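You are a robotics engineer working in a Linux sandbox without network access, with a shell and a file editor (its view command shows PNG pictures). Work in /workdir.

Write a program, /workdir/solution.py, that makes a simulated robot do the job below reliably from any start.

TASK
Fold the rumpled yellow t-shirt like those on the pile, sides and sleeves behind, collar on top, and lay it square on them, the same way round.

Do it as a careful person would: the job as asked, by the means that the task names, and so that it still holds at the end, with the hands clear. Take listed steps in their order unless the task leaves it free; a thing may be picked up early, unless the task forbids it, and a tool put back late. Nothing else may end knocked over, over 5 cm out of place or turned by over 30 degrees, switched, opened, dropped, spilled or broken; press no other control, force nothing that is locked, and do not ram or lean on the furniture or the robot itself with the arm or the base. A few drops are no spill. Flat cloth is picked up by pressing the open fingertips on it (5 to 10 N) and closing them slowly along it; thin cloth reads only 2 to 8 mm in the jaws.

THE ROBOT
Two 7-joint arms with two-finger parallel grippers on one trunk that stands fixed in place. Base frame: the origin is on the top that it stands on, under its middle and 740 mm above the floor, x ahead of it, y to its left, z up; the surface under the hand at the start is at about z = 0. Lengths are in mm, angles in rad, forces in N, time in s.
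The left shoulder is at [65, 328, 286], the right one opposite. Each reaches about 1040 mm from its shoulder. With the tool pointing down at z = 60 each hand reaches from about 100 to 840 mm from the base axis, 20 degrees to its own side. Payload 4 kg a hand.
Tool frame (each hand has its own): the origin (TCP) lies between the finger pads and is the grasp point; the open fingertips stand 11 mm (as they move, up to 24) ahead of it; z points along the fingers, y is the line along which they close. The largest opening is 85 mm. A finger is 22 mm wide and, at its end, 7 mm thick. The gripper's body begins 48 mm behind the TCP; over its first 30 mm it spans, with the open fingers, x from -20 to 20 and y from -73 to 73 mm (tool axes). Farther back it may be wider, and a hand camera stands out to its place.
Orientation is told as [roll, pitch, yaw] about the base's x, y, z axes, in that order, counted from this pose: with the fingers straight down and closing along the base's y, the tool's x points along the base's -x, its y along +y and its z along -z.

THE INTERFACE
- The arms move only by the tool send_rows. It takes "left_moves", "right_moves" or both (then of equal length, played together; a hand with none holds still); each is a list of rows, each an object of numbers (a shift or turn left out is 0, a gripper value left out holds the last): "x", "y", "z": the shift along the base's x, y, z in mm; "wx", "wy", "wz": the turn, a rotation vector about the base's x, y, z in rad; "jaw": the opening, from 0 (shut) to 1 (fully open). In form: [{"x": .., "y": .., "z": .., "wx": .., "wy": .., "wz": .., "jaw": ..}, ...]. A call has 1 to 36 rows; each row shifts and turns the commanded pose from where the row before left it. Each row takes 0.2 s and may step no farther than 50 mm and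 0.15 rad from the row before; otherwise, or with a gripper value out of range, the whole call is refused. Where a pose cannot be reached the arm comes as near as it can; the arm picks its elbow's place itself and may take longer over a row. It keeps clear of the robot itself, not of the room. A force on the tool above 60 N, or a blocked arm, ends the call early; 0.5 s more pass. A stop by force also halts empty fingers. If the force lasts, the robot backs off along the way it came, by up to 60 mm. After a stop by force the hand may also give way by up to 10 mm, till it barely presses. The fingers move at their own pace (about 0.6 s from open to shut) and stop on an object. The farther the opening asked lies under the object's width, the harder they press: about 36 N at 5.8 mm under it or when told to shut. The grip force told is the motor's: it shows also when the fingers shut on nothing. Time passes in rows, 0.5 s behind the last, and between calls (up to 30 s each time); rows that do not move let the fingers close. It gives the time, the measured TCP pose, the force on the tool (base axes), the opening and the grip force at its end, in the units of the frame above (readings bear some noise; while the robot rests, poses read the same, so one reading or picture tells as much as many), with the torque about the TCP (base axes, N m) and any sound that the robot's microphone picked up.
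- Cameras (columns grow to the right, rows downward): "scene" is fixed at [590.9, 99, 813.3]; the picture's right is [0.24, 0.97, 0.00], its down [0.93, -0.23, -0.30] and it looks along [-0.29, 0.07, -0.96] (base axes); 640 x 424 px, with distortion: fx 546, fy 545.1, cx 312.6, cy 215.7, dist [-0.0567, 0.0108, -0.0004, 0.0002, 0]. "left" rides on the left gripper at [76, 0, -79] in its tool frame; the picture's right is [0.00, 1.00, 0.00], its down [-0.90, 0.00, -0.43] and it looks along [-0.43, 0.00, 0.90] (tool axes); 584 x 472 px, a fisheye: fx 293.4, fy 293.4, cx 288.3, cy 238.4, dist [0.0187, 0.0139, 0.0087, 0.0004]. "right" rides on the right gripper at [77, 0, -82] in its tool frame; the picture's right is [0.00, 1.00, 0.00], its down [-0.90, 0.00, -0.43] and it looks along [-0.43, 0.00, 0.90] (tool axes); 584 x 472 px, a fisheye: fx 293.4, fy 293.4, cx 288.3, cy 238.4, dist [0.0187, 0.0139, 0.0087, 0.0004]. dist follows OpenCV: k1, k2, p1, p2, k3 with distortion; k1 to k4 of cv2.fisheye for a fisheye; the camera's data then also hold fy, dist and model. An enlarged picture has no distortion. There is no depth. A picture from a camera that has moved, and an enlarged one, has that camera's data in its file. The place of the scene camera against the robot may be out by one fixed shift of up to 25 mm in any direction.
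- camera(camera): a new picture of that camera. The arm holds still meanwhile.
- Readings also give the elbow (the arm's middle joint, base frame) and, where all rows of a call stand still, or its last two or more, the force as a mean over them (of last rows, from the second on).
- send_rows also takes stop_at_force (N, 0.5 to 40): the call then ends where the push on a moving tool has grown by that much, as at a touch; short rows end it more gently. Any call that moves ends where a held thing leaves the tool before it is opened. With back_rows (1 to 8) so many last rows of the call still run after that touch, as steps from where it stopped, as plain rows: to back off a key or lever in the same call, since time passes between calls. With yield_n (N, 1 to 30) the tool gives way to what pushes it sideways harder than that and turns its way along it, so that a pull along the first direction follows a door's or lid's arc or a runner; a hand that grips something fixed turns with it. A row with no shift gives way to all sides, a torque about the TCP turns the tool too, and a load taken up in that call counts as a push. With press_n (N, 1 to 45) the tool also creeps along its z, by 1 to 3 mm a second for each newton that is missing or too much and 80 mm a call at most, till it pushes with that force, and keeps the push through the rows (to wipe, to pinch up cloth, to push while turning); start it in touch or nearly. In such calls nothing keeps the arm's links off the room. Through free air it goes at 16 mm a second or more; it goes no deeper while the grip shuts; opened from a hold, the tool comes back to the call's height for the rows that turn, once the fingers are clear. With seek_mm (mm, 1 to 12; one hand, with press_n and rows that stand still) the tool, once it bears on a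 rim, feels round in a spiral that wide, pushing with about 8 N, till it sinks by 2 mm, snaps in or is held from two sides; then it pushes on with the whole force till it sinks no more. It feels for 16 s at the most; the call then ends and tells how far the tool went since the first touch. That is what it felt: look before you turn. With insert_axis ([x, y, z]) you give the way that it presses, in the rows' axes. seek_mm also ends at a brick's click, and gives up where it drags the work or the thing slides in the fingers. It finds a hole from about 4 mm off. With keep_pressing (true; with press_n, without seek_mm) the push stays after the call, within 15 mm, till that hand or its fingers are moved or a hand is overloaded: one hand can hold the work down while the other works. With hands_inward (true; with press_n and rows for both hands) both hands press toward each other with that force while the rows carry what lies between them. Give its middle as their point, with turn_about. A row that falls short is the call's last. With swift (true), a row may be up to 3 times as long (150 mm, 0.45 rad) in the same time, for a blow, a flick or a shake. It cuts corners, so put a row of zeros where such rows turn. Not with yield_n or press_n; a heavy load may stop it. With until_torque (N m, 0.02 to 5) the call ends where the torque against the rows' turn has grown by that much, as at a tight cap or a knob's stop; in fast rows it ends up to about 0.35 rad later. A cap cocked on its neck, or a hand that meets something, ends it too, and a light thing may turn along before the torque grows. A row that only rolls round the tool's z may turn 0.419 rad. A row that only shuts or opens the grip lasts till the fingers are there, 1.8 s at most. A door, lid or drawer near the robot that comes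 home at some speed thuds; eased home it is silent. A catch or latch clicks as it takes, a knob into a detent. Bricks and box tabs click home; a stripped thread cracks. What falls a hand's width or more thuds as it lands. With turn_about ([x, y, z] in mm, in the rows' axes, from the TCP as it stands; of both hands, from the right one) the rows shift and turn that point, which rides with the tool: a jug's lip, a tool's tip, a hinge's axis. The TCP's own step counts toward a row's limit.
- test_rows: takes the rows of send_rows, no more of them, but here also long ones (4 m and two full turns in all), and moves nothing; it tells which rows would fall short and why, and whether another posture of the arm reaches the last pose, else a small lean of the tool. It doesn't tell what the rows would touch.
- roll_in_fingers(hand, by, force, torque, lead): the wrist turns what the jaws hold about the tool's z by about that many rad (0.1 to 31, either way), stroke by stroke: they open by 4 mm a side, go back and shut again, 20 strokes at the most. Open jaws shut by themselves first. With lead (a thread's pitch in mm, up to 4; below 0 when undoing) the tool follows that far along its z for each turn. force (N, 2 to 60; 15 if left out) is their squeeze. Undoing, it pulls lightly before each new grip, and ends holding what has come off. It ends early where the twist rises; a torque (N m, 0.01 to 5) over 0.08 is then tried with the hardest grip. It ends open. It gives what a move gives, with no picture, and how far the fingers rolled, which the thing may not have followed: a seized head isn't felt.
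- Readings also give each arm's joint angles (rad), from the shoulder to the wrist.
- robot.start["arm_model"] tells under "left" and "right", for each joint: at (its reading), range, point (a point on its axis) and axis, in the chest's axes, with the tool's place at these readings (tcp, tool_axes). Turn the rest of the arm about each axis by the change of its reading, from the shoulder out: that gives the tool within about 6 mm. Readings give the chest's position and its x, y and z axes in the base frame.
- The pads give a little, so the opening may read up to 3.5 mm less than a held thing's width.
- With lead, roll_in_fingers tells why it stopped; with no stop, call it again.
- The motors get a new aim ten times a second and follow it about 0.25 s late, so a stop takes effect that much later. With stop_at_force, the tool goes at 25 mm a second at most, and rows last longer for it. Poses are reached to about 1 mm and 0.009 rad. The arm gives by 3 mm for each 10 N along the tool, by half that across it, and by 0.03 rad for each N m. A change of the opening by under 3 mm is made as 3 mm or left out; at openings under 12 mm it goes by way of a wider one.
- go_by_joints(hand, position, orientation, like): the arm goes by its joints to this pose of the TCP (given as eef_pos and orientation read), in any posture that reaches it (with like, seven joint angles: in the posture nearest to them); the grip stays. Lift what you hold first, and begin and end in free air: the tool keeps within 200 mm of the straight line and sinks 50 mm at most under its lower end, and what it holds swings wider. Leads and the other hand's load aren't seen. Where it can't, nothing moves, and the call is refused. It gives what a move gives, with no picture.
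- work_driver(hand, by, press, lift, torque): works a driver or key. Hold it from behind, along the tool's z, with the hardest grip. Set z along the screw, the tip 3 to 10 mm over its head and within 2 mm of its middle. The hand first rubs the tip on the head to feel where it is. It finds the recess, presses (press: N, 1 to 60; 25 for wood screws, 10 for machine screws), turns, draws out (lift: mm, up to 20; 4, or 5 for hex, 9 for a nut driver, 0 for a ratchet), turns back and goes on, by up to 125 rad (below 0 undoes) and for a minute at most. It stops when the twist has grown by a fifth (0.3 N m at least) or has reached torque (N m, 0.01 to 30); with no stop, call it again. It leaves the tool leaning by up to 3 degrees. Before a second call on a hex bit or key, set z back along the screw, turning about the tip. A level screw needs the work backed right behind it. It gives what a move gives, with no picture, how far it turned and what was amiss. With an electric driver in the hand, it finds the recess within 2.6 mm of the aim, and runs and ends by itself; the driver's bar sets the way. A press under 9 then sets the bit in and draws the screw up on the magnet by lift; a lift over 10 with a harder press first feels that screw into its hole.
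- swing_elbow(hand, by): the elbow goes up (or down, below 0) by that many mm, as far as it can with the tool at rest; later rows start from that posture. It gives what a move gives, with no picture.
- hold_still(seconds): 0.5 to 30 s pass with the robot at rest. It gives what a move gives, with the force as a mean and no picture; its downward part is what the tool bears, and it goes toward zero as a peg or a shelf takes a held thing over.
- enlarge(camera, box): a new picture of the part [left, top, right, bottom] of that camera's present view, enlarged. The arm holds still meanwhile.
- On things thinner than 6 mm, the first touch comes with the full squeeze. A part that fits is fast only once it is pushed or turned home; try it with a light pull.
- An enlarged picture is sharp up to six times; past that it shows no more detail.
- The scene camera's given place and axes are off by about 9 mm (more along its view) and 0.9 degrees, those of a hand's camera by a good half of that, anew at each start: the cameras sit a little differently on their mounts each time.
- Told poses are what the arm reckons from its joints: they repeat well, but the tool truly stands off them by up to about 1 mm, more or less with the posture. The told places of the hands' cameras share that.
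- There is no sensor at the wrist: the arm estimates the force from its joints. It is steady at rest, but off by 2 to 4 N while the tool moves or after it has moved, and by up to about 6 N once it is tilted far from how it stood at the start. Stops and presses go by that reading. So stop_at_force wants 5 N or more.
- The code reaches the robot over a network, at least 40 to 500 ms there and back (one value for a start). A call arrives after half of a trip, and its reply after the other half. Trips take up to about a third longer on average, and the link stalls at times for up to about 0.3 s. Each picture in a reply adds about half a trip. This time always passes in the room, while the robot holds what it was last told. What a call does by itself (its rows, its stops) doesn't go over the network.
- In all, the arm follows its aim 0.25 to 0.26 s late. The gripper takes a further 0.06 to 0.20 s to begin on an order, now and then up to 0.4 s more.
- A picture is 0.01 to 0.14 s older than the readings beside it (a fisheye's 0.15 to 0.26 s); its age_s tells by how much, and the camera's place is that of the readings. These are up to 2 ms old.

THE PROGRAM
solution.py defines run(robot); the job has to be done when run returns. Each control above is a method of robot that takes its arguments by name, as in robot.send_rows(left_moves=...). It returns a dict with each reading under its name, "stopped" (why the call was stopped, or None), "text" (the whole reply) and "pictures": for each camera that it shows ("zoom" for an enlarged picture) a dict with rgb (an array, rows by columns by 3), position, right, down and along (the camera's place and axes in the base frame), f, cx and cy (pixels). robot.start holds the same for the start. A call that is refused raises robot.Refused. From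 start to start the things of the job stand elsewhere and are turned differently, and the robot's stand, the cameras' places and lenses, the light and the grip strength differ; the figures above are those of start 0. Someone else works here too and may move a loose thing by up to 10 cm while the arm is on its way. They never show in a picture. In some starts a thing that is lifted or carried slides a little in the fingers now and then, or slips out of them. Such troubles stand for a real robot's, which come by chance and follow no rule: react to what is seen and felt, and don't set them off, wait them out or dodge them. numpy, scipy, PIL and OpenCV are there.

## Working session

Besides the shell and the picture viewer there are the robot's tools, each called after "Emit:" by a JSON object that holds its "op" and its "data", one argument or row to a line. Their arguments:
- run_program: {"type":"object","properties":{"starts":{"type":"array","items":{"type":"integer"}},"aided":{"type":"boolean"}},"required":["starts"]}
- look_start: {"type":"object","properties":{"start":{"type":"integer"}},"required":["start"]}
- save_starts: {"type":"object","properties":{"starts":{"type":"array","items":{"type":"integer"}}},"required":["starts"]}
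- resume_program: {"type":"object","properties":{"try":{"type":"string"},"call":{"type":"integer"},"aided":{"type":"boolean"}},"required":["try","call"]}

Start 0 reads:
time: 0.0
left_eef_pos: [425.0, 340.3, 309.7]
left_orientation: [0.0, -0.003, 0.004]
left_wrist_force: [0.0, 0.0, 0.0]
left_torque: [0.0, 0.0, 0.0]
left_gripper_width: 85.2
left_grip_force: 0.0
left_joint angles: [2.049, -0.625, 1.445, 1.721, 0.623, 1.52, 2.471]
left_elbow: [181.0, 539.1, 631.0]
right_eef_pos: [373.8, -40.4, 318.2]
right_orientation: [0.0, 0.0, 0.0]
right_wrist_force: [0.0, 0.0, 0.0]
right_torque: [0.0, 0.0, 0.0]
right_gripper_width: 85.2
right_grip_force: 0.2
right_joint angles: [0.641, 0.293, -0.138, 1.478, 0.04, 1.374, 2.361]
right_elbow: [160.2, -262.0, 689.0]
chest position: [-0.2, -0.0, 285.9]
chest axes: [[1.0, 0.0002, 0.0], [-0.0002, 1.0, 0.0], [0.0, 0.0, 1.0]]
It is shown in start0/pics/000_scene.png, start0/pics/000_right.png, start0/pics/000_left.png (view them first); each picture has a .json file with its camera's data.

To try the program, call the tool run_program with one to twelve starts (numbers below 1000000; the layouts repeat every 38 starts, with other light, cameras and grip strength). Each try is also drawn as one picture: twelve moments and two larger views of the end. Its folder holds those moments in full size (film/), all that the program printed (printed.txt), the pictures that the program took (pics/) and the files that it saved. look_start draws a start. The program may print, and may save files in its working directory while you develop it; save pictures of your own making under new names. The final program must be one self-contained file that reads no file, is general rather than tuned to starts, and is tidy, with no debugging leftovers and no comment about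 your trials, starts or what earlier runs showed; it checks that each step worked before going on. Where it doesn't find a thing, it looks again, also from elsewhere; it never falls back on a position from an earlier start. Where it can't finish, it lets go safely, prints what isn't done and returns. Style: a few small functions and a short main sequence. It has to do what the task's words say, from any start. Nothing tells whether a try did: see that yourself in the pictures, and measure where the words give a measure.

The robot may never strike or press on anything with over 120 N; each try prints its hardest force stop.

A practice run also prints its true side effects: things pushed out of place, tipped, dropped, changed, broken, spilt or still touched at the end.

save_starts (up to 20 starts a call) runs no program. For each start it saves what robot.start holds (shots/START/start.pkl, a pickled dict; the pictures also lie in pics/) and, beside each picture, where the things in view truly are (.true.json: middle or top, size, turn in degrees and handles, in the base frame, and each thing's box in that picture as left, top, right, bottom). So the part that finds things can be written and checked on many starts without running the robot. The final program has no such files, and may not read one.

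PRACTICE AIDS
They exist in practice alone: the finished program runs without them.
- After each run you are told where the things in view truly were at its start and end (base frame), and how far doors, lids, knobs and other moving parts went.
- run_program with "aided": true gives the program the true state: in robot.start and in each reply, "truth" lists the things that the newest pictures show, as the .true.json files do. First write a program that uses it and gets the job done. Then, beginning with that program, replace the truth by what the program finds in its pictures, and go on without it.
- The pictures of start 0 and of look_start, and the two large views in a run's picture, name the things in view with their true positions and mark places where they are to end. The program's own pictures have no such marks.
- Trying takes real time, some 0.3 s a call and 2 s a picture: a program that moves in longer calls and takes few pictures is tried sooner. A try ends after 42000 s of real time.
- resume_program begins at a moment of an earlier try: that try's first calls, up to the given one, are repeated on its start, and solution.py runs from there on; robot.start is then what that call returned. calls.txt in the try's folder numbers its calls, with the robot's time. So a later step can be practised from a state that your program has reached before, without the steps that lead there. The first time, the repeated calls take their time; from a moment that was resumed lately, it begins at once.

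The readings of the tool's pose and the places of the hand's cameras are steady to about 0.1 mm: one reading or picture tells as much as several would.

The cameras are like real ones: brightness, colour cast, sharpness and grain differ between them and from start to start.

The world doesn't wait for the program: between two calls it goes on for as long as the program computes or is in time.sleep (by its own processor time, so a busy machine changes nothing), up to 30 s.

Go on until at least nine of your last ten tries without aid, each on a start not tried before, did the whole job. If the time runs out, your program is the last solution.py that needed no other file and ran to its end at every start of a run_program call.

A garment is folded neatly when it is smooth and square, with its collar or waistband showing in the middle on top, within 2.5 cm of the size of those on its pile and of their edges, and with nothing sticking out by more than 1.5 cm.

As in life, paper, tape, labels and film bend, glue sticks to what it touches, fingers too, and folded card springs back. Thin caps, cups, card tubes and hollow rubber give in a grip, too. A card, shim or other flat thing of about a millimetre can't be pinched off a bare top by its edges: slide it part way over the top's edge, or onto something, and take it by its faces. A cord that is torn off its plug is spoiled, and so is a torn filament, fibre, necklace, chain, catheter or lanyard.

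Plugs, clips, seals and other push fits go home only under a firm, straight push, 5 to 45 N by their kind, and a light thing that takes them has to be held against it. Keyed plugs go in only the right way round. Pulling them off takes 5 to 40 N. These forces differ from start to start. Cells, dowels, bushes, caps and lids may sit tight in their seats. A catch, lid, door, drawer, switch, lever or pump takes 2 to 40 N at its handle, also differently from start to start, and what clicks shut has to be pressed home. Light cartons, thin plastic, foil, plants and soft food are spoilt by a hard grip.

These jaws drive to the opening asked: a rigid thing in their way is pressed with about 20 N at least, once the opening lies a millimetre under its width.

```bash
cd /workdir; ls -laR . | head -50; cat start0/pics/*.json; nproc; free -g; python3 -c "import sys, cv2, scipy, numpy; print(sys.version, cv2.__version__, scipy.__version__, numpy.__version__)"
```

```text
.:
total 16
drwxr-xr-x  4 agent agent 4096 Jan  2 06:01 .
drwxr-xr-x 22 root  root  4096 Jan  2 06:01 ..
drwxr-xr-x  2 agent agent 4096 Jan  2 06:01 pics
drwxr-xr-x  3 agent agent 4096 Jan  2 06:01 start0

./pics:
total 8
drwxr-xr-x 2 agent agent 4096 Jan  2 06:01 .
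drwxr-xr-x 4 agent agent 4096 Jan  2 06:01 ..

./start0:
total 12
drwxr-xr-x 3 agent agent 4096 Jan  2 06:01 .
drwxr-xr-x 4 agent agent 4096 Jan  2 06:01 ..
drwxr-xr-x 2 agent agent 4096 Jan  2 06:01 pics

./start0/pics:
total 948
drwxr-xr-x 2 agent agent   4096 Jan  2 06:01 .
drwxr-xr-x 3 agent agent   4096 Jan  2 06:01 ..
-rw-r--r-- 1 agent agent    267 Jan  1  1970 000_left.json
-rw-r--r-- 1 agent agent 312050 Jan  1  1970 000_left.png
-rw-r--r-- 1 agent agent    265 Jan  1  1970 000_right.json
-rw-r--r-- 1 agent agent 316930 Jan  1  1970 000_right.png
-rw-r--r-- 1 agent agent    270 Jan  1  1970 000_scene.json
-rw-r--r-- 1 agent agent 312976 Jan  1  1970 000_scene.png
{"position": [349.2, 340.9, 387.9], "right": [-0.0053, 1.0, -0.0014], "down": [0.9017, 0.0053, 0.4325], "along": [0.4325, 0.001, -0.9017], "f": 293.4, "cx": 288.3, "cy": 238.4, "fy": 293.4, "dist": [0.0187, 0.0139, 0.0087, 0.0004], "model": "fisheye", "age_s": 0.186}{"position": [298.9, -38.7, 398.3], "right": [-0.0028, 1.0, -0.0014], "down": [0.9033, 0.0032, 0.4289], "along": [0.4289, -0.0, -0.9033], "f": 293.4, "cx": 288.3, "cy": 238.4, "fy": 293.4, "dist": [0.0187, 0.0139, 0.0087, 0.0004], "model": "fisheye", "age_s": 0.17}{"position": [590.9, 99.0, 813.3], "right": [0.2376, 0.9714, 0.0], "down": [0.928, -0.227, -0.2953], "along": [-0.2868, 0.0702, -0.9554], "f": 546.0, "cx": 312.6, "cy": 215.7, "fy": 545.1, "dist": [-0.0567, 0.0108, -0.0004, 0.0002, 0], "model": "radial", "age_s": 0.103}2
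               total        used        free      shared  buff/cache   available
Mem:               3           0           3           0           0           3
Swap:              0           0           0
3.13.15 (main, Aug  5 2026, 12:25:43) [GCC 15.3.0] 4.12.0 1.16.1 2.3.5
```

View /workdir/start0/pics/000_scene.png

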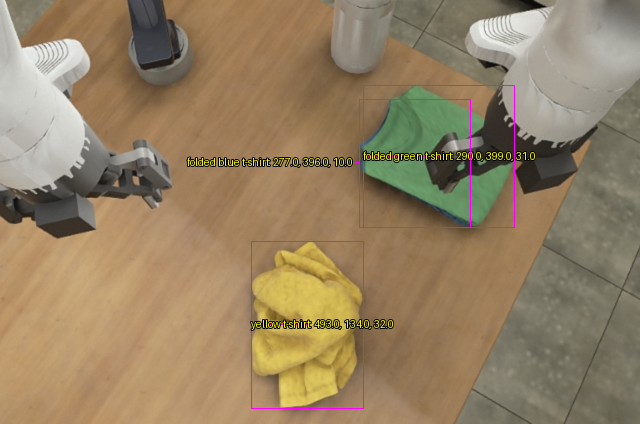

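View /workdir/start0/pics/000_right.png

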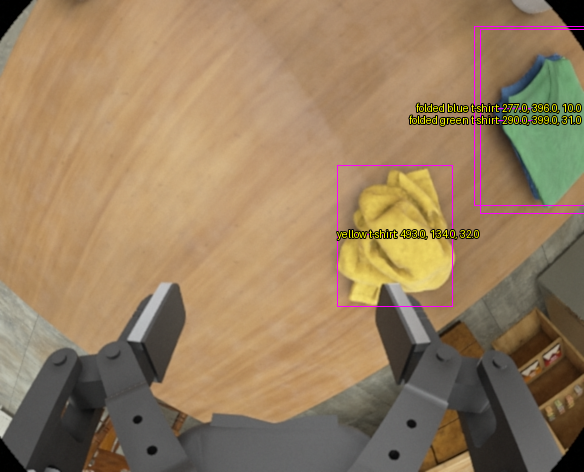

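View /workdir/start0/pics/000_left.png

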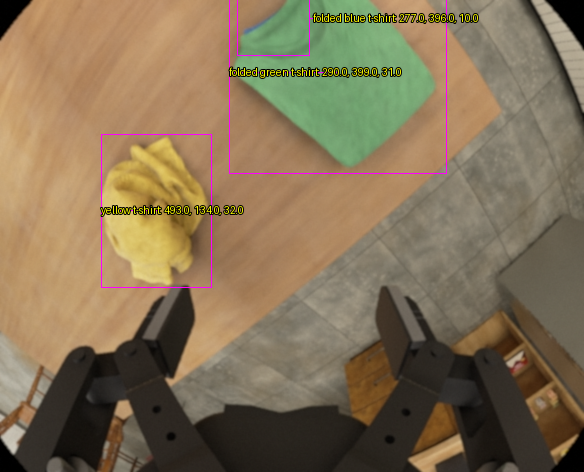

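Emit:
{"op": "save_starts", "data": {
  "starts": [0,1,2,3,4,5,6,7,8,9,10,11,12,13,14,15,16,17,18,19]
}}

```text
shots/0: start.pkl, pics/000_scene.true.json, pics/000_right.true.json, pics/000_left.true.json
shots/1: start.pkl, pics/000_scene.true.json, pics/000_right.true.json, pics/000_left.true.json
shots/2: start.pkl, pics/000_scene.true.json, pics/000_right.true.json, pics/000_left.true.json
shots/3: start.pkl, pics/000_scene.true.json, pics/000_right.true.json, pics/000_left.true.json
shots/4: start.pkl, pics/000_scene.true.json, pics/000_right.true.json, pics/000_left.true.json
shots/5: start.pkl, pics/000_scene.true.json, pics/000_right.true.json, pics/000_left.true.json
shots/6: start.pkl, pics/000_scene.true.json, pics/000_right.true.json, pics/000_left.true.json
shots/7: start.pkl, pics/000_scene.true.json, pics/000_right.true.json, pics/000_left.true.json
shots/8: start.pkl, pics/000_scene.true.json, pics/000_right.true.json, pics/000_left.true.json
shots/9: start.pkl, pics/000_scene.true.json, pics/000_right.true.json, pics/000_left.true.json
shots/10: start.pkl, pics/000_scene.true.json, pics/000_right.true.json, pics/000_left.true.json
shots/11: start.pkl, pics/000_scene.true.json, pics/000_right.true.json, pics/000_left.true.json
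shots/12: start.pkl, pics/000_scene.true.json, pics/000_right.true.json, pics/000_left.true.json
shots/13: start.pkl, pics/000_scene.true.json, pics/000_right.true.json, pics/000_left.true.json
shots/14: start.pkl, pics/000_scene.true.json, pics/000_right.true.json, pics/000_left.true.json
shots/15: start.pkl, pics/000_scene.true.json, pics/000_right.true.json, pics/000_left.true.json
shots/16: start.pkl, pics/000_scene.true.json, pics/000_right.true.json, pics/000_left.true.json
shots/17: start.pkl, pics/000_scene.true.json, pics/000_right.true.json, pics/000_left.true.json
shots/18: start.pkl, pics/000_scene.true.json, pics/000_right.true.json, pics/000_left.true.json
shots/19: start.pkl, pics/000_scene.true.json, pics/000_right.true.json, pics/000_left.true.json
```

```bash
cd /workdir; ls shots/0 shots/0/pics; cat shots/0/pics/000_scene.true.json; echo; cat shots/1/pics/000_scene.true.json; python3 -c "
import pickle
d=pickle.load(open('shots/0/start.pkl','rb'))
for k,v in d.items():
    if k=='pictures':
        for c,p in v.items(): print(c,{a:(b if a!='rgb' else b.shape) for a,b in p.items()})
    else: print(k,v)
"; pip list 2>/dev/null; which gcc g++ cc clang
```

```text
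shots/0:
pics
start.pkl

shots/0/pics:
000_left.json
000_left.png
000_left.true.json
000_right.json
000_right.png
000_right.true.json
000_scene.json
000_scene.png
000_scene.true.json
{"time_s": 0.0, "things": [{"name": "yellow t-shirt", "centre": [493.0, 134.0, 32.0], "corners": [[603.0, 69.0, 9.0], [599.0, 159.0, 2.0], [376.0, 170.0, 4.0], [382.0, 113.0, 4.0]], "top_z": 111.0, "own_corners": [[433.0, 82.0, 1.0], [486.0, 133.0, 1.0], [592.0, 85.0, 1.0], [403.0, 162.0, 1.0]], "lies_open": 0.21, "neck": [574.0, 166.0, 5.0], "box": [251, 241, 363, 408]}, {"name": "folded green t-shirt", "centre": [290.0, 399.0, 31.0], "size": [189.0, 229.0, 21.0], "yaw": 136.0, "tilt": 0, "foot_top_z": [21.0, 42.0], "box": [363, 85, 514, 227]}, {"name": "folded blue t-shirt", "centre": [277.0, 396.0, 10.0], "size": [189.0, 229.0, 21.0], "yaw": 134.0, "tilt": 0, "foot_top_z": [-2.0, 22.0], "box": [359, 99, 470, 227]}]}
{"time_s": 0.0, "things": [{"name": "yellow t-shirt", "centre": [508.0, -63.0, 32.0], "corners": [[547.0, -184.0, 8.0], [604.0, -114.0, 2.0], [444.0, 41.0, 3.0], [411.0, -5.0, 4.0]], "top_z": 111.0, "own_corners": [[428.0, -61.0, 1.0], [501.0, -59.0, 1.0], [550.0, -165.0, 1.0], [459.0, 18.0, 1.0]], "lies_open": 0.21, "neck": [590.0, -92.0, 5.0], "box": [268, 155, 407, 279]}, {"name": "folded green t-shirt", "centre": [537.0, 327.0, 31.0], "size": [189.0, 229.0, 21.0], "yaw": 91.0, "tilt": 0, "foot_top_z": [21.0, 42.0], "box": [26, 151, 141, 280]}, {"name": "folded blue t-shirt", "centre": [526.0, 334.0, 10.0], "size": [189.0, 229.0, 21.0], "yaw": 89.0, "tilt": 0, "foot_top_z": [-2.0, 22.0], "box": [26, 265, 115, 285]}]}stopped None
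text time: 0.0
left_eef_pos: [425.0, 340.3, 309.7]
left_orientation: [0.0, -0.003, 0.004]
left_wrist_force: [0.0, 0.0, 0.0]
left_torque: [0.0, 0.0, 0.0]
left_gripper_width: 85.2
left_grip_force: 0.0
left_joint angles: [2.049, -0.625, 1.445, 1.721, 0.623, 1.52, 2.471]
left_elbow: [181.0, 539.1, 631.0]
right_eef_pos: [373.8, -40.4, 318.2]
right_orientation: [0.0, 0.0, 0.0]
right_wrist_force: [0.0, 0.0, 0.0]
right_torque: [0.0, 0.0, 0.0]
right_gripper_width: 85.2
right_grip_force: 0.2
right_joint angles: [0.641, 0.293, -0.138, 1.478, 0.04, 1.374, 2.361]
right_elbow: [160.2, -262.0, 689.0]
chest position: [-0.2, -0.0, 285.9]
chest axes: [[1.0, 0.0002, 0.0], [-0.0002, 1.0, 0.0], [0.0, 0.0, 1.0]]
time 0.0
left_eef_pos [425.0, 340.3, 309.7]
left_orientation [0.0, -0.003, 0.004]
left_wrist_force [0.0, 0.0, 0.0]
left_torque [0.0, 0.0, 0.0]
left_gripper_width 85.2
left_grip_force 0.0
left_joint angles [2.049, -0.625, 1.445, 1.721, 0.623, 1.52, 2.471]
left_elbow [181.0, 539.1, 631.0]
right_eef_pos [373.8, -40.4, 318.2]
right_orientation [0.0, 0.0, 0.0]
right_wrist_force [0.0, 0.0, 0.0]
right_torque [0.0, 0.0, 0.0]
right_gripper_width 85.2
right_grip_force 0.2
right_joint angles [0.641, 0.293, -0.138, 1.478, 0.04, 1.374, 2.361]
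right_elbow [160.2, -262.0, 689.0]
chest position [-0.2, -0.0, 285.9]
chest axes [[1.0, 0.0002, 0.0], [-0.0002, 1.0, 0.0], [0.0, 0.0, 1.0]]
scene {'position': array([590.9,  99. , 813.3]), 'right': array([0.2376, 0.9714, 0.    ]), 'down': array([ 0.928 , -0.227 , -0.2953]), 'along': array([-0.2868,  0.0702, -0.9554]), 'f': 546.0, 'cx': 312.6, 'cy': 215.7, 'fy': 545.1, 'dist': array([-0.0567,  0.0108, -0.0004,  0.0002,  0.    ]), 'model': 'radial', 'age_s': 0.103, 'rgb': (424, 640, 3)}
right {'position': array([298.9, -38.7, 398.3]), 'right': array([-0.0028,  1.    , -0.0014]), 'down': array([0.9033, 0.0032, 0.4289]), 'along': array([ 0.4289, -0.    , -0.9033]), 'f': 293.4, 'cx': 288.3, 'cy': 238.4, 'fy': 293.4, 'dist': array([0.0187, 0.0139, 0.0087, 0.0004]), 'model': 'fisheye', 'age_s': 0.17, 'rgb': (472, 584, 3)}
left {'position': array([349.2, 340.9, 387.9]), 'right': array([-0.0053,  1.    , -0.0014]), 'down': array([0.9017, 0.0053, 0.4325]), 'along': array([ 0.4325,  0.001 , -0.9017]), 'f': 293.4, 'cx': 288.3, 'cy': 238.4, 'fy': 293.4, 'dist': array([0.0187, 0.0139, 0.0087, 0.0004]), 'model': 'fisheye', 'age_s': 0.186, 'rgb': (472, 584, 3)}
arm_model {'left': {'at': [2.04954, -0.62518, 1.44531, 1.7202, 0.62273, 1.51983, 2.47104], 'range': [[-3.05433, 3.05433], [-2.19911, 2.19911], [-3.05433, 3.05433], [0.03491, 2.53073], [-3.05433, 3.05433], [-2.04204, 2.04204], [-3.05433, 3.05433]], 'point': [[60.0, 330.0, -128.3], [64.8, 327.5, 0.0], [127.2, 433.9, 170.6], [180.8, 539.0, 344.9], [341.2, 405.9, 338.5], [424.2, 340.3, 333.4], [424.7, 340.1, 166.0]], 'axis': [[0.0, 0.0, -1.0], [0.8875, -0.4607, 0.0], [0.2697, 0.5195, 0.8108], [0.4817, 0.6563, -0.5807], [0.7844, -0.6184, -0.0483], [0.6192, 0.7852, 0.0023], [0.0035, 0.0002, -1.0]], 'slides': [False, False, False, False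, False, False, False], 'tcp': [425.2, 340.2, 23.9], 'tool_axes': [[-1.0, -0.0029, -0.0035], [-0.0029, 1.0, 0.0002], [0.0035, 0.0002, -1.0]]}, 'right': {'at': [0.64054, 0.29234, -0.13858, 1.47829, 0.04014, 1.37375, 2.36073], 'range': [[-3.05433, 3.05433], [-2.19911, 2.19911], [-3.05433, 3.05433], [0.03491, 2.53073], [-3.05433, 3.05433], [-2.04204, 2.04204], [-3.05433, 3.05433]], 'point': [[60.0, -330.0, -128.3], [63.2, -334.3, 0.0], [115.7, -303.2, 201.5], [159.8, -262.4, 403.2], [300.5, -113.9, 362.6], [374.1, -40.6, 341.9], [374.0, -40.5, 174.4]], 'axis': [[0.0, 0.0, 1.0], [-0.5976, 0.8018, 0.0], [-0.2311, -0.1723, -0.9575], [-0.6979, 0.7151, 0.0398], [-0.6963, -0.6905, 0.1959], [-0.7041, 0.7101, 0.0004], [0.0004, -0.0002, 1.0]], 'slides': [False, False, False, False, False, False, False], 'tcp': [373.9, -40.4, 32.4], 'tool_axes': [[-1.0, -0.0003, 0.0004], [-0.0003, 1.0, 0.0002], [-0.0004, 0.0002, -1.0]]}}which: no gcc in (/usr/local/sbin:/usr/local/bin:/usr/sbin:/usr/bin:/sbin:/bin)
which: no g++ in (/usr/local/sbin:/usr/local/bin:/usr/sbin:/usr/bin:/sbin:/bin)
which: no cc in (/usr/local/sbin:/usr/local/bin:/usr/sbin:/usr/bin:/sbin:/bin)
which: no clang in (/usr/local/sbin:/usr/local/bin:/usr/sbin:/usr/bin:/sbin:/bin)
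```

```bash
cd /workdir; mkdir -p tmp; python3 -c "
import cv2,numpy as np
for name,rng in (('a',range(0,9)),('b',range(9,18))):
    ims=[]
    for i in rng:
        im=cv2.imread(f'shots/{i}/pics/000_scene.png'); cv2.putText(im,str(i),(10,30),0,1,(0,0,255),2); ims.append(im)
    cv2.imwrite(f'tmp/m{name}.png',np.vstack([np.hstack(ims[j*3:j*3+3]) for j in range(3)]))
"
```

```text
(no output)
```

View /workdir/tmp/ma.png

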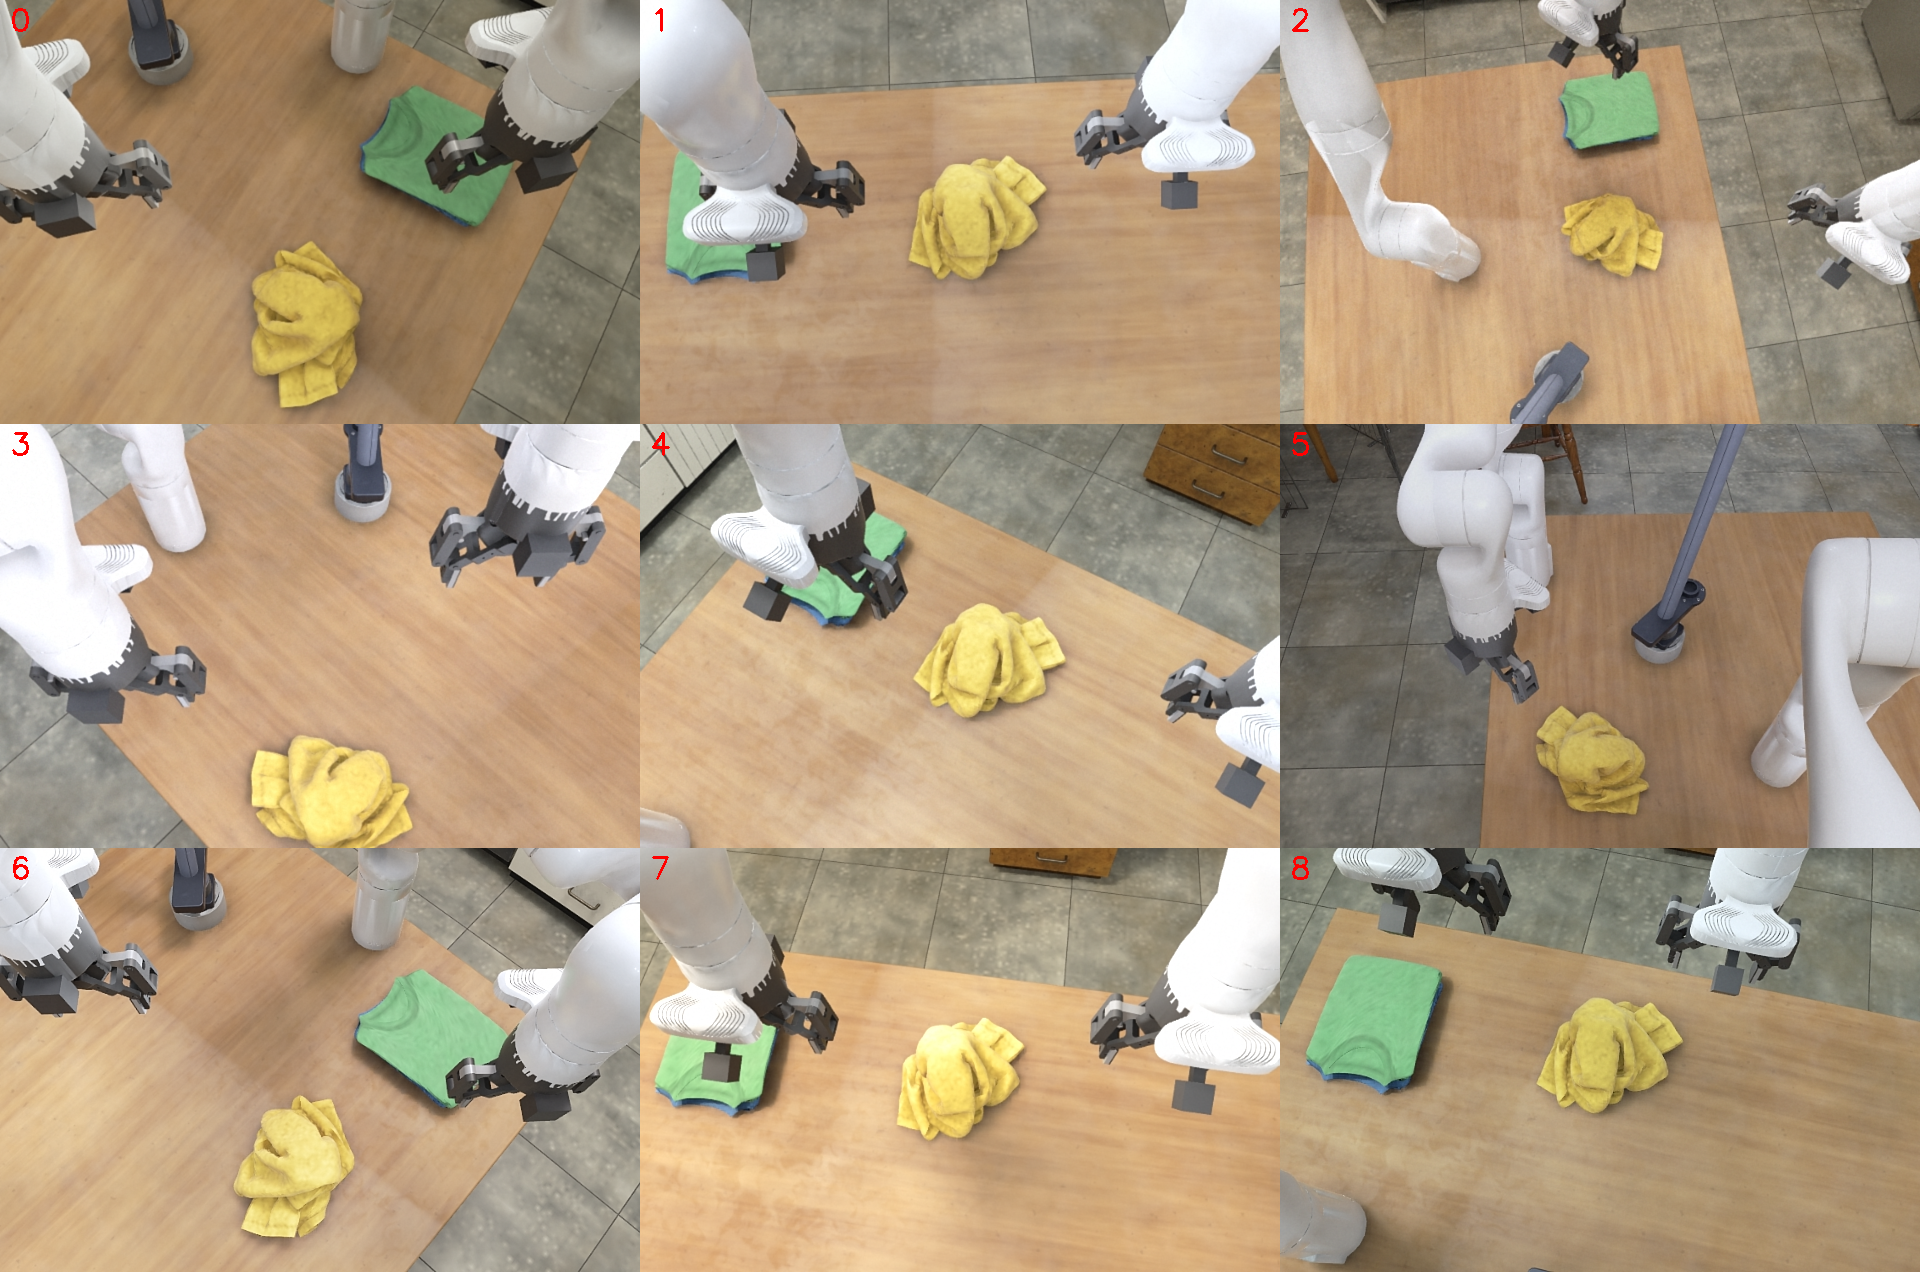

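View /workdir/tmp/mb.png

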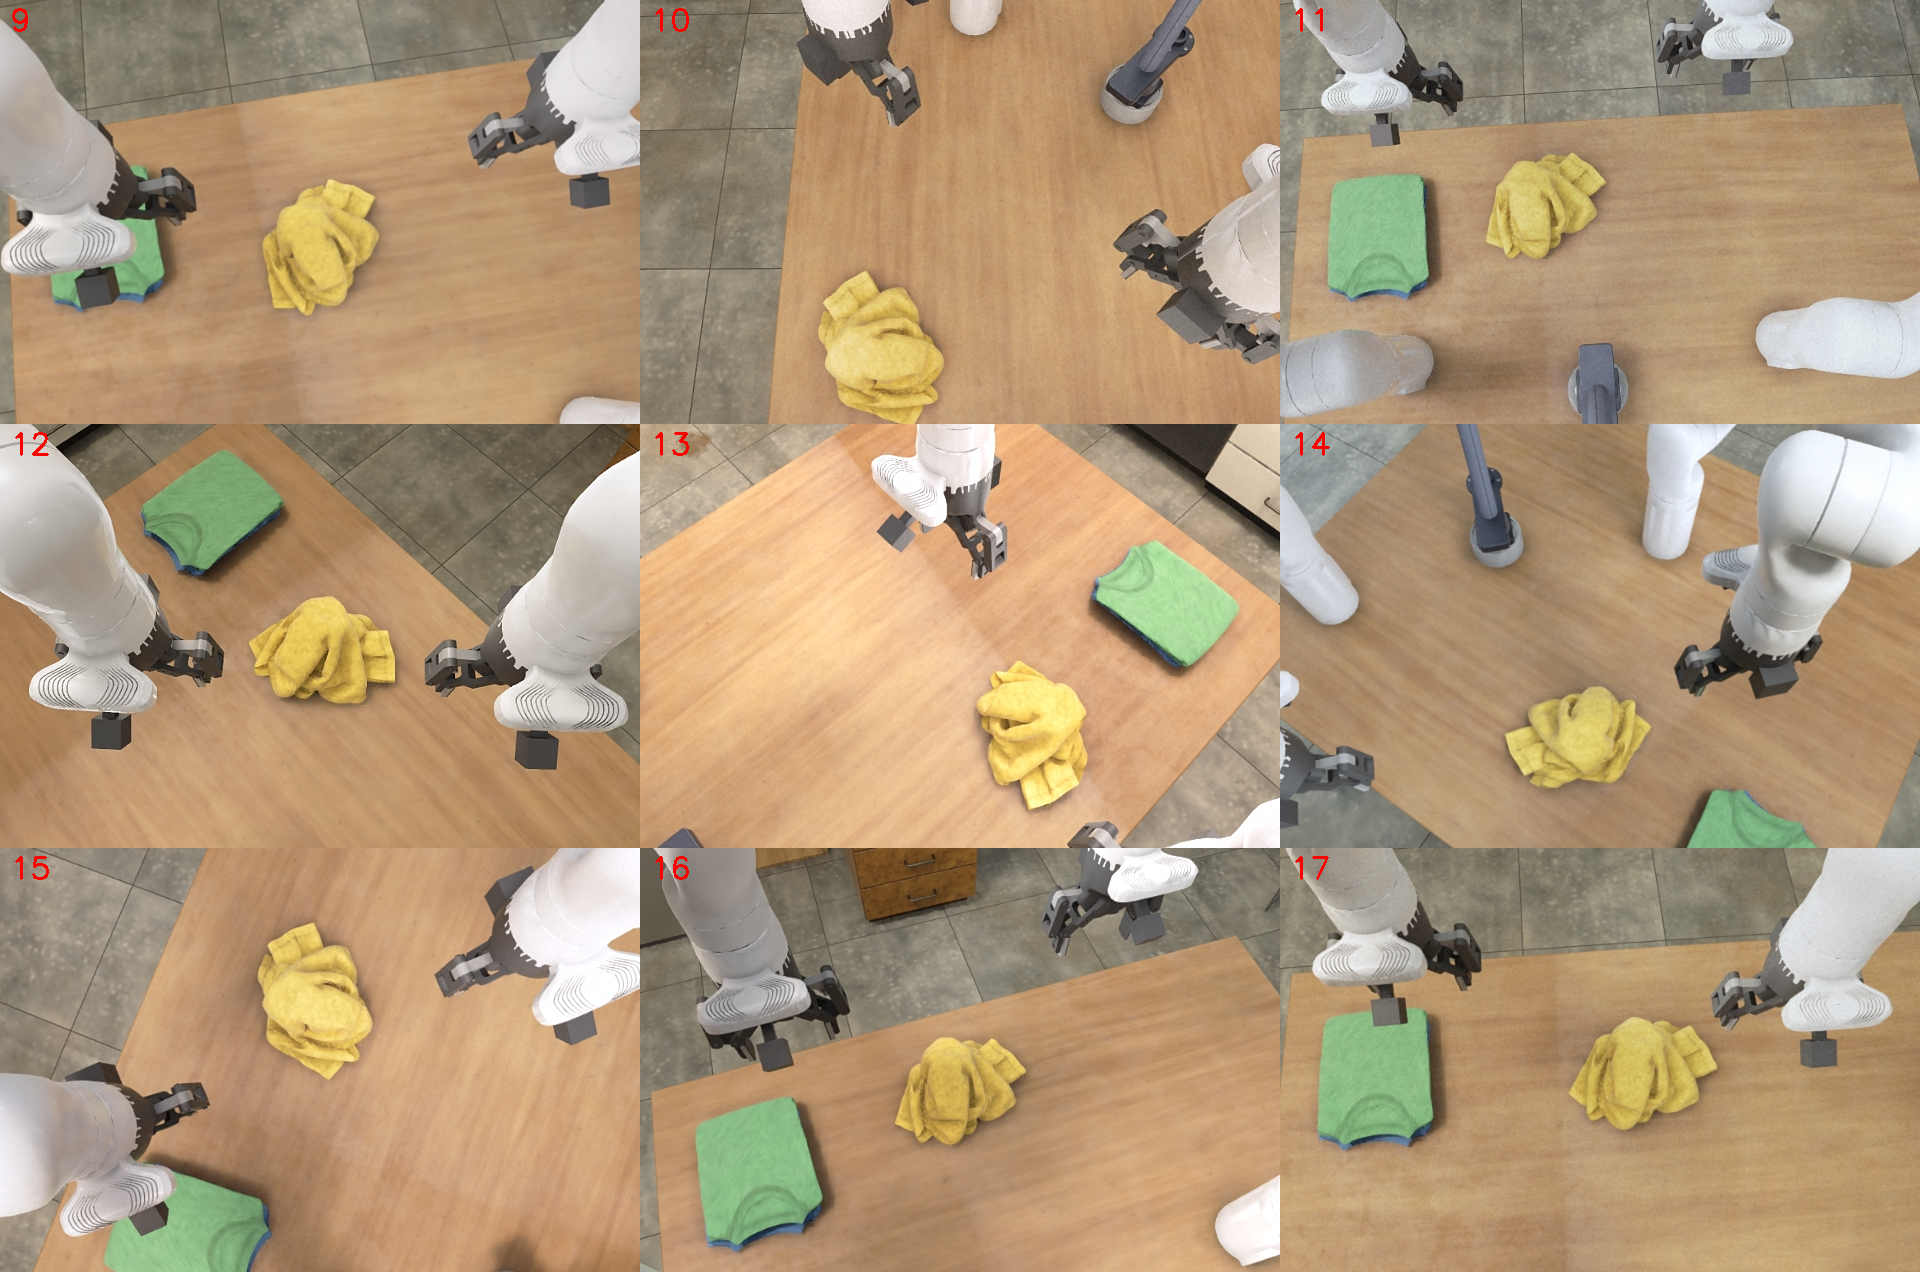

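```bash
cd /workdir; python3 -c "
import json,pickle
for i in range(20):
    th={}
    for c in ('scene','left','right'):
        for t in json.load(open(f'shots/{i}/pics/000_{c}.true.json'))['things']: th[t['name']]=t
    d=pickle.load(open(f'shots/{i}/start.pkl','rb'))
    print(i, d['pictures']['scene']['position'],d['pictures']['scene']['along'],d['pictures']['scene']['f'], d['left_eef_pos'],d['right_eef_pos'], d['chest position'])
    for n,t in th.items():
        print('   ',n,t['centre'],t.get('size'),t.get('yaw'),t.get('top_z'),t.get('lies_open'))
"; python3 -m pip list 2>/dev/null; ls /usr/local/lib/python3.13/site-packages
```

```text
0 [590.9  99.  813.3] [-0.2868  0.0702 -0.9554] 546.0 [425.0, 340.3, 309.7] [373.8, -40.4, 318.2] [-0.2, -0.0, 285.9]
    yellow t-shirt [493.0, 134.0, 32.0] None None 111.0 0.21
    folded green t-shirt [290.0, 399.0, 31.0] [189.0, 229.0, 21.0] 136.0 None None
    folded blue t-shirt [277.0, 396.0, 10.0] [189.0, 229.0, 21.0] 134.0 None None
1 [261.6 -33.5 817.6] [ 0.2917 -0.0163 -0.9564] 546.0 [440.8, 131.6, 295.6] [490.1, -234.1, 272.4] [0.0, -0.0, 286.0]
    yellow t-shirt [508.0, -63.0, 32.0] None None 111.0 0.21
    folded green t-shirt [537.0, 327.0, 31.0] [189.0, 229.0, 21.0] 91.0 None None
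    folded blue t-shirt [526.0, 334.0, 10.0] [189.0, 229.0, 21.0] 89.0 None None
2 [132.1  -5.1 929.6] [ 0.1948  0.1471 -0.9697] 424.7 [474.1, 266.4, 317.4] [422.3, -182.0, 348.8] [-0.1, -0.1, 285.9]
    yellow t-shirt [310.0, 95.0, 32.0] None None 111.0 0.21
    folded green t-shirt [540.0, 276.0, 31.0] [189.0, 229.0, 21.0] 46.0 None None
    folded blue t-shirt [538.0, 289.0, 10.0] [189.0, 229.0, 21.0] 44.0 None None
3 [660.6 -95.8 798.1] [-0.4301  0.0077 -0.9028] 546.0 [365.3, 89.5, 339.6] [471.6, -271.3, 294.2] [0.1, -0.2, 285.8]
    yellow t-shirt [535.0, -74.0, 32.0] None None 111.0 0.21
4 [230.5 -62.  818.4] [ 0.3712  0.2184 -0.9025] 546.0 [424.2, 176.4, 333.6] [494.5, -226.0, 287.7] [0.1, -0.1, 285.8]
    yellow t-shirt [553.0, 59.0, 32.0] None None 111.0 0.2
    folded green t-shirt [587.0, 376.0, 31.0] [189.0, 229.0, 21.0] 91.0 None None
    folded blue t-shirt [576.0, 384.0, 10.0] [189.0, 229.0, 21.0] 89.0 None None
5 [589.7 329.6 945.8] [-0.4144 -0.3748 -0.8293] 546.0 [529.3, 463.3, 302.6] [375.5, -31.9, 297.1] [0.1, 0.1, 285.6]
    yellow t-shirt [294.0, 77.0, 32.0] None None 111.0 0.21
    folded green t-shirt [540.0, 346.0, 31.0] [189.0, 229.0, 21.0] 46.0 None None
    folded blue t-shirt [538.0, 359.0, 10.0] [189.0, 229.0, 21.0] 44.0 None None
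6 [650.1 175.8 845.5] [-0.3559  0.0119 -0.9345] 546.0 [472.9, 412.1, 271.7] [374.8, -31.2, 344.1] [0.0, 0.2, 285.9]
    yellow t-shirt [496.0, 169.0, 32.0] None None 111.0 0.21
    folded green t-shirt [290.0, 398.0, 31.0] [189.0, 229.0, 21.0] 136.0 None None
    folded blue t-shirt [277.0, 396.0, 10.0] [189.0, 229.0, 21.0] 134.0 None None
7 [ 201.7 -128.1  822.8] [ 0.401   0.0625 -0.9139] 546.0 [443.7, 120.6, 294.9] [464.2, -283.5, 325.7] [0.0, -0.3, 285.8]
    yellow t-shirt [540.0, -66.0, 32.0] None None 111.0 0.21
    folded green t-shirt [537.0, 326.0, 31.0] [189.0, 229.0, 21.0] 91.0 None None
    folded blue t-shirt [526.0, 334.0, 10.0] [189.0, 229.0, 21.0] 89.0 None None
8 [ 94.2 -45.3 814.9] [ 0.358   0.0767 -0.9306] 546.0 [419.4, 189.9, 315.0] [444.6, -118.6, 280.5] [-0.0, 0.0, 285.8]
    yellow t-shirt [415.0, -3.0, 32.0] None None 111.0 0.2
    folded green t-shirt [387.0, 377.0, 31.0] [189.0, 229.0, 21.0] 91.0 None None
    folded blue t-shirt [376.0, 384.0, 10.0] [189.0, 229.0, 21.0] 89.0 None None
9 [223.1  60.4 872.9] [ 0.256  -0.0422 -0.9658] 546.0 [397.3, 231.6, 365.0] [416.5, -195.5, 326.4] [0.0, 0.2, 285.6]
    yellow t-shirt [413.0, 35.0, 32.0] None None 111.0 0.21
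    folded green t-shirt [487.0, 377.0, 31.0] [189.0, 229.0, 21.0] 91.0 None None
    folded blue t-shirt [476.0, 384.0, 10.0] [189.0, 229.0, 21.0] 89.0 None None
10 [612.  160.2 843.5] [-0.2481 -0.245  -0.9373] 546.0 [401.9, 223.7, 366.1] [432.0, -158.2, 329.9] [-0.3, -0.2, 285.9]
    yellow t-shirt [622.0, 6.0, 32.0] None None 111.0 0.21
11 [ 72.3   6.2 897.8] [ 0.2312 -0.0174 -0.9728] 503.7 [401.2, 224.7, 284.1] [426.1, -172.4, 308.2] [-0.0, 0.0, 285.9]
    yellow t-shirt [329.0, 83.0, 32.0] None None 111.0 0.2
    folded green t-shirt [287.0, 377.0, 31.0] [189.0, 229.0, 21.0] 91.0 None None
    folded blue t-shirt [276.0, 384.0, 10.0] [189.0, 229.0, 21.0] 89.0 None None
12 [256.6 -12.6 820.3] [ 0.3511  0.0158 -0.9362] 546.0 [428.5, 167.5, 312.4] [426.2, -171.6, 324.9] [-0.0, 0.1, 285.9]
    yellow t-shirt [568.0, -3.0, 32.0] None None 111.0 0.2
13 [ 269.5 -281.6  854. ] [ 0.2863  0.3058 -0.908 ] 546.0 [543.3, 8.3, 306.4] [383.8, -385.0, 343.5] [0.1, -0.0, 285.8]
    yellow t-shirt [541.0, -187.0, 32.0] None None 111.0 0.21
14 [644.4  67.8 893.7] [-0.4249  0.0985 -0.8999] 546.0 [476.4, 260.4, 329.5] [497.1, -219.4, 304.8] [-0.0, -0.0, 285.9]
    yellow t-shirt [424.0, 80.0, 32.0] None None 111.0 0.2
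    folded green t-shirt [681.0, 276.0, 31.0] [189.0, 229.0, 21.0] 46.0 None None
    folded blue t-shirt [679.0, 289.0, 10.0] [189.0, 229.0, 21.0] 44.0 None None
15 [394.  127.6 834.2] [ 0.0617 -0.0253 -0.9978] 546.0 [448.0, 308.6, 281.1] [451.9, -87.8, 297.0] [-0.0, -0.0, 286.0]
    yellow t-shirt [542.0, 86.0, 32.0] None None 111.0 0.21
    folded green t-shirt [290.0, 399.0, 31.0] [189.0, 229.0, 21.0] 136.0 None None
    folded blue t-shirt [277.0, 396.0, 10.0] [189.0, 229.0, 21.0] 134.0 None None
16 [ 50.1 165.5 846.2] [ 0.4397 -0.1385 -0.8874] 546.0 [394.9, 235.1, 344.5] [432.1, -157.3, 337.7] [0.1, -0.1, 285.8]
    yellow t-shirt [430.0, 25.0, 32.0] None None 111.0 0.21
    folded green t-shirt [387.0, 377.0, 31.0] [189.0, 229.0, 21.0] 91.0 None None
    folded blue t-shirt [376.0, 384.0, 10.0] [189.0, 229.0, 21.0] 89.0 None None
17 [187.2  50.5 850.8] [ 0.3173 -0.0217 -0.9481] 546.0 [494.7, 224.7, 308.2] [429.3, -165.1, 292.7] [-0.1, 0.1, 285.8]
    yellow t-shirt [461.0, -48.0, 32.0] None None 111.0 0.21
    folded green t-shirt [487.0, 377.0, 31.0] [189.0, 229.0, 21.0] 91.0 None None
    folded blue t-shirt [476.0, 384.0, 10.0] [189.0, 229.0, 21.0] 89.0 None None
18 [ 63.5 180.4 934.6] [ 0.2877 -0.1308 -0.9487] 496.2 [462.2, 286.5, 334.1] [449.6, -96.9, 314.4] [-0.0, -0.1, 285.8]
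    yellow t-shirt [205.0, 72.0, 32.0] None None 111.0 0.21
    folded green t-shirt [469.0, 276.0, 31.0] [189.0, 229.0, 21.0] 46.0 None None
    folded blue t-shirt [467.0, 289.0, 10.0] [189.0, 229.0, 21.0] 44.0 None None
19 [600.   70.6 814.5] [-0.2895  0.1008 -0.9519] 546.0 [438.4, 321.7, 318.7] [374.6, -36.0, 328.9] [-0.1, 0.1, 285.9]
    yellow t-shirt [552.0, 159.0, 32.0] None None 111.0 0.2
    folded green t-shirt [290.0, 399.0, 31.0] [189.0, 229.0, 21.0] 136.0 None None
```

Emit:
{"op": "save_starts", "data": {
  "starts": [20,21,22,23,24,25,26,27,28,29,30,31,32,33,34,35,36,37]
}}

```text
shots/20: start.pkl, pics/000_scene.true.json, pics/000_right.true.json, pics/000_left.true.json
shots/21: start.pkl, pics/000_scene.true.json, pics/000_right.true.json, pics/000_left.true.json
shots/22: start.pkl, pics/000_scene.true.json, pics/000_right.true.json, pics/000_left.true.json
shots/23: start.pkl, pics/000_scene.true.json, pics/000_right.true.json, pics/000_left.true.json
shots/24: start.pkl, pics/000_scene.true.json, pics/000_right.true.json, pics/000_left.true.json
shots/25: start.pkl, pics/000_scene.true.json, pics/000_right.true.json, pics/000_left.true.json
shots/26: start.pkl, pics/000_scene.true.json, pics/000_right.true.json, pics/000_left.true.json
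shots/27: start.pkl, pics/000_scene.true.json, pics/000_right.true.json, pics/000_left.true.json
shots/28: start.pkl, pics/000_scene.true.json, pics/000_right.true.json, pics/000_left.true.json
shots/29: start.pkl, pics/000_scene.true.json, pics/000_right.true.json, pics/000_left.true.json
shots/30: start.pkl, pics/000_scene.true.json, pics/000_right.true.json, pics/000_left.true.json
shots/31: start.pkl, pics/000_scene.true.json, pics/000_right.true.json, pics/000_left.true.json
shots/32: start.pkl, pics/000_scene.true.json, pics/000_right.true.json, pics/000_left.true.json
shots/33: start.pkl, pics/000_scene.true.json, pics/000_right.true.json, pics/000_left.true.json
shots/34: start.pkl, pics/000_scene.true.json, pics/000_right.true.json, pics/000_left.true.json
shots/35: start.pkl, pics/000_scene.true.json, pics/000_right.true.json, pics/000_left.true.json
shots/36: start.pkl, pics/000_scene.true.json, pics/000_right.true.json, pics/000_left.true.json
shots/37: start.pkl, pics/000_scene.true.json, pics/000_right.true.json, pics/000_left.true.json
```

```bash
cd /workdir; cat > tmp/geo.py <<'E'
import numpy as np, cv2
def project(pic, P):
    d = np.asarray(P, float) - pic['position']
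    x, y, z = d @ pic['right'], d @ pic['down'], d @ pic['along']
    k = pic.get('dist'); 
    if pic.get('model') == 'fisheye':
        r = np.hypot(x, y) + 1e-9; t = np.arctan2(r, z)
        s = t*(1+k[0]*t**2+k[1]*t**4+k[2]*t**6+k[3]*t**8)/r
        u, v = x*s, y*s; ok = t < 1.15
    else:
        ok = z > 1; z = np.maximum(z, 1)
        u, v = x/z, y/z
        if k is not None:
            r2 = u*u+v*v; ok &= r2 < 1.5
            s = 1+k[0]*r2+k[1]*r2**2+k[4]*r2**3
            u, v = u*s+2*k[2]*u*v+k[3]*(r2+2*u*u), v*s+k[2]*(r2+2*v*v)+2*k[3]*u*v
    U = pic['f']*u+pic['cx']; V = pic.get('fy', pic['f'])*v+pic['cy']
    return np.where(ok, U, -1e4), np.where(ok, V, -1e4)
def ortho(pic, x0=-400, x1=1000, y0=-900, y1=900, res=4, z=0):
    xs = np.arange(x1, x0, -res); ys = np.arange(y1, y0, -res)
    X, Y = np.meshgrid(xs, ys, indexing='ij')
    u, v = project(pic, np.stack([X, Y, 0*X+z], -1))
    return cv2.remap(pic['rgb'], u.astype('f4'), v.astype('f4'), cv2.INTER_LINEAR)
E
python3 - <<'E'
import sys; sys.path.insert(0,'tmp')
from geo import *
import pickle,json
ims=[]
for i in range(38):
    d=pickle.load(open(f'shots/{i}/start.pkl','rb'))
    os_=[ortho(d['pictures'][c],res=5) for c in ('scene','left','right')]
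    def good(o):
        h=cv2.cvtColor(o,cv2.COLOR_RGB2HSV); return (h[...,1]>70)*(h[...,2]>70)*2+(o.sum(-1)>0)
    g=np.stack([good(o) for o in os_]); k=g.argmax(0)
    o=np.take_along_axis(np.stack(os_),k[None,...,None],0)[0][...,::-1].copy()
    for p in ((0,0),(60,330),(60,-330)): cv2.circle(o,(int((900-p[1])/5),int((1000-p[0])/5)),10,(0,0,255),1)
    cv2.putText(o,str(i),(5,25),0,.8,(0,0,255),2); ims.append(o)
ims+= [ims[0]*0]*2
cv2.imwrite('tmp/ma.png',np.vstack([np.hstack(ims[j*5:j*5+5]) for j in range(4)]))
cv2.imwrite('tmp/mb.png',np.vstack([np.hstack(ims[j*5:j*5+5]) for j in range(4,8)]))
for i in range(20,38):
    th={}
    for c in ('scene','left','right'):
        for t in json.load(open(f'shots/{i}/pics/000_{c}.true.json'))['things']: th[t['name']]=t
    d=pickle.load(open(f'shots/{i}/start.pkl','rb'))
    print(i, d['pictures']['scene']['position'],d['pictures']['scene']['f'], [(t['centre'],t.get('yaw')) for t in th.values()])
E
```

```text
20 [249.1 -92.3 942.7] 546.0 [([300.0, -59.0, 32.0], None), ([540.0, 205.0, 31.0], 46.0), ([538.0, 218.0, 10.0], 44.0)]
21 [600.2 175.5 811.1] 546.0 [([405.0, 216.0, 32.0], None), ([681.0, 417.0, 31.0], 46.0), ([679.0, 430.0, 10.0], 44.0)]
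22 [632.5  22.  791.9] 546.0 [([495.0, 66.0, 32.0], None)]
23 [325.4 -79.  898.8] 546.0 [([334.0, 66.0, 32.0], None), ([287.0, 377.0, 31.0], 91.0), ([276.0, 384.0, 10.0], 89.0)]
24 [ 659.2 -139.   873.1] 546.0 [([602.0, -162.0, 32.0], None)]
25 [545.2 127.7 886.7] 546.0 [([460.0, -14.0, 32.0], None), ([681.0, 276.0, 31.0], 46.0), ([679.0, 289.0, 10.0], 44.0)]
26 [ -34.5  272.9 1165. ] 546.0 [([336.0, 84.0, 32.0], None), ([387.0, 377.0, 31.0], 91.0), ([376.0, 384.0, 10.0], 89.0)]
27 [564.5  -2.2 897.3] 546.0 [([407.0, -65.0, 32.0], None), ([681.0, 205.0, 31.0], 46.0), ([679.0, 218.0, 10.0], 44.0)]
28 [660.  139.7 849.2] 546.0 [([451.0, 190.0, 32.0], None), ([255.0, 434.0, 31.0], 136.0), ([242.0, 432.0, 10.0], 134.0)]
29 [ 118.  -157.   809.1] 546.0 [([464.0, -79.0, 32.0], None), ([437.0, 327.0, 31.0], 91.0), ([426.0, 334.0, 10.0], 89.0)]
30 [254.7  87.4 906.4] 546.0 [([526.0, 23.0, 32.0], None), ([487.0, 377.0, 31.0], 91.0), ([476.0, 384.0, 10.0], 89.0)]
31 [618.3  63.3 832.4] 546.0 [([617.0, 82.0, 32.0], None), ([587.0, 376.0, 31.0], 91.0), ([576.0, 384.0, 10.0], 89.0)]
32 [ 50.4  67.8 862.8] 544.7 [([378.0, 104.0, 32.0], None), ([337.0, 427.0, 31.0], 91.0), ([326.0, 434.0, 10.0], 89.0)]
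33 [620.8  71.1 823.1] 546.0 [([562.0, 201.0, 32.0], None), ([290.0, 399.0, 31.0], 136.0), ([277.0, 396.0, 10.0], 134.0)]
34 [666.4 196.8 847.2] 546.0 [([544.0, 157.0, 32.0], None), ([587.0, 476.0, 31.0], 91.0), ([576.0, 484.0, 10.0], 89.0)]
35 [166.6 149.3 833.4] 546.0 [([512.0, 51.0, 32.0], None), ([487.0, 377.0, 31.0], 91.0), ([476.0, 384.0, 10.0], 89.0)]
36 [619.4   1.1 815.8] 546.0 [([537.0, 57.0, 32.0], None), ([487.0, 377.0, 31.0], 91.0), ([476.0, 384.0, 10.0], 89.0)]
37 [564.   97.7 918.9] 546.0 [([331.0, 132.0, 32.0], None), ([611.0, 346.0, 31.0], 46.0), ([608.0, 359.0, 10.0], 44.0)]
```

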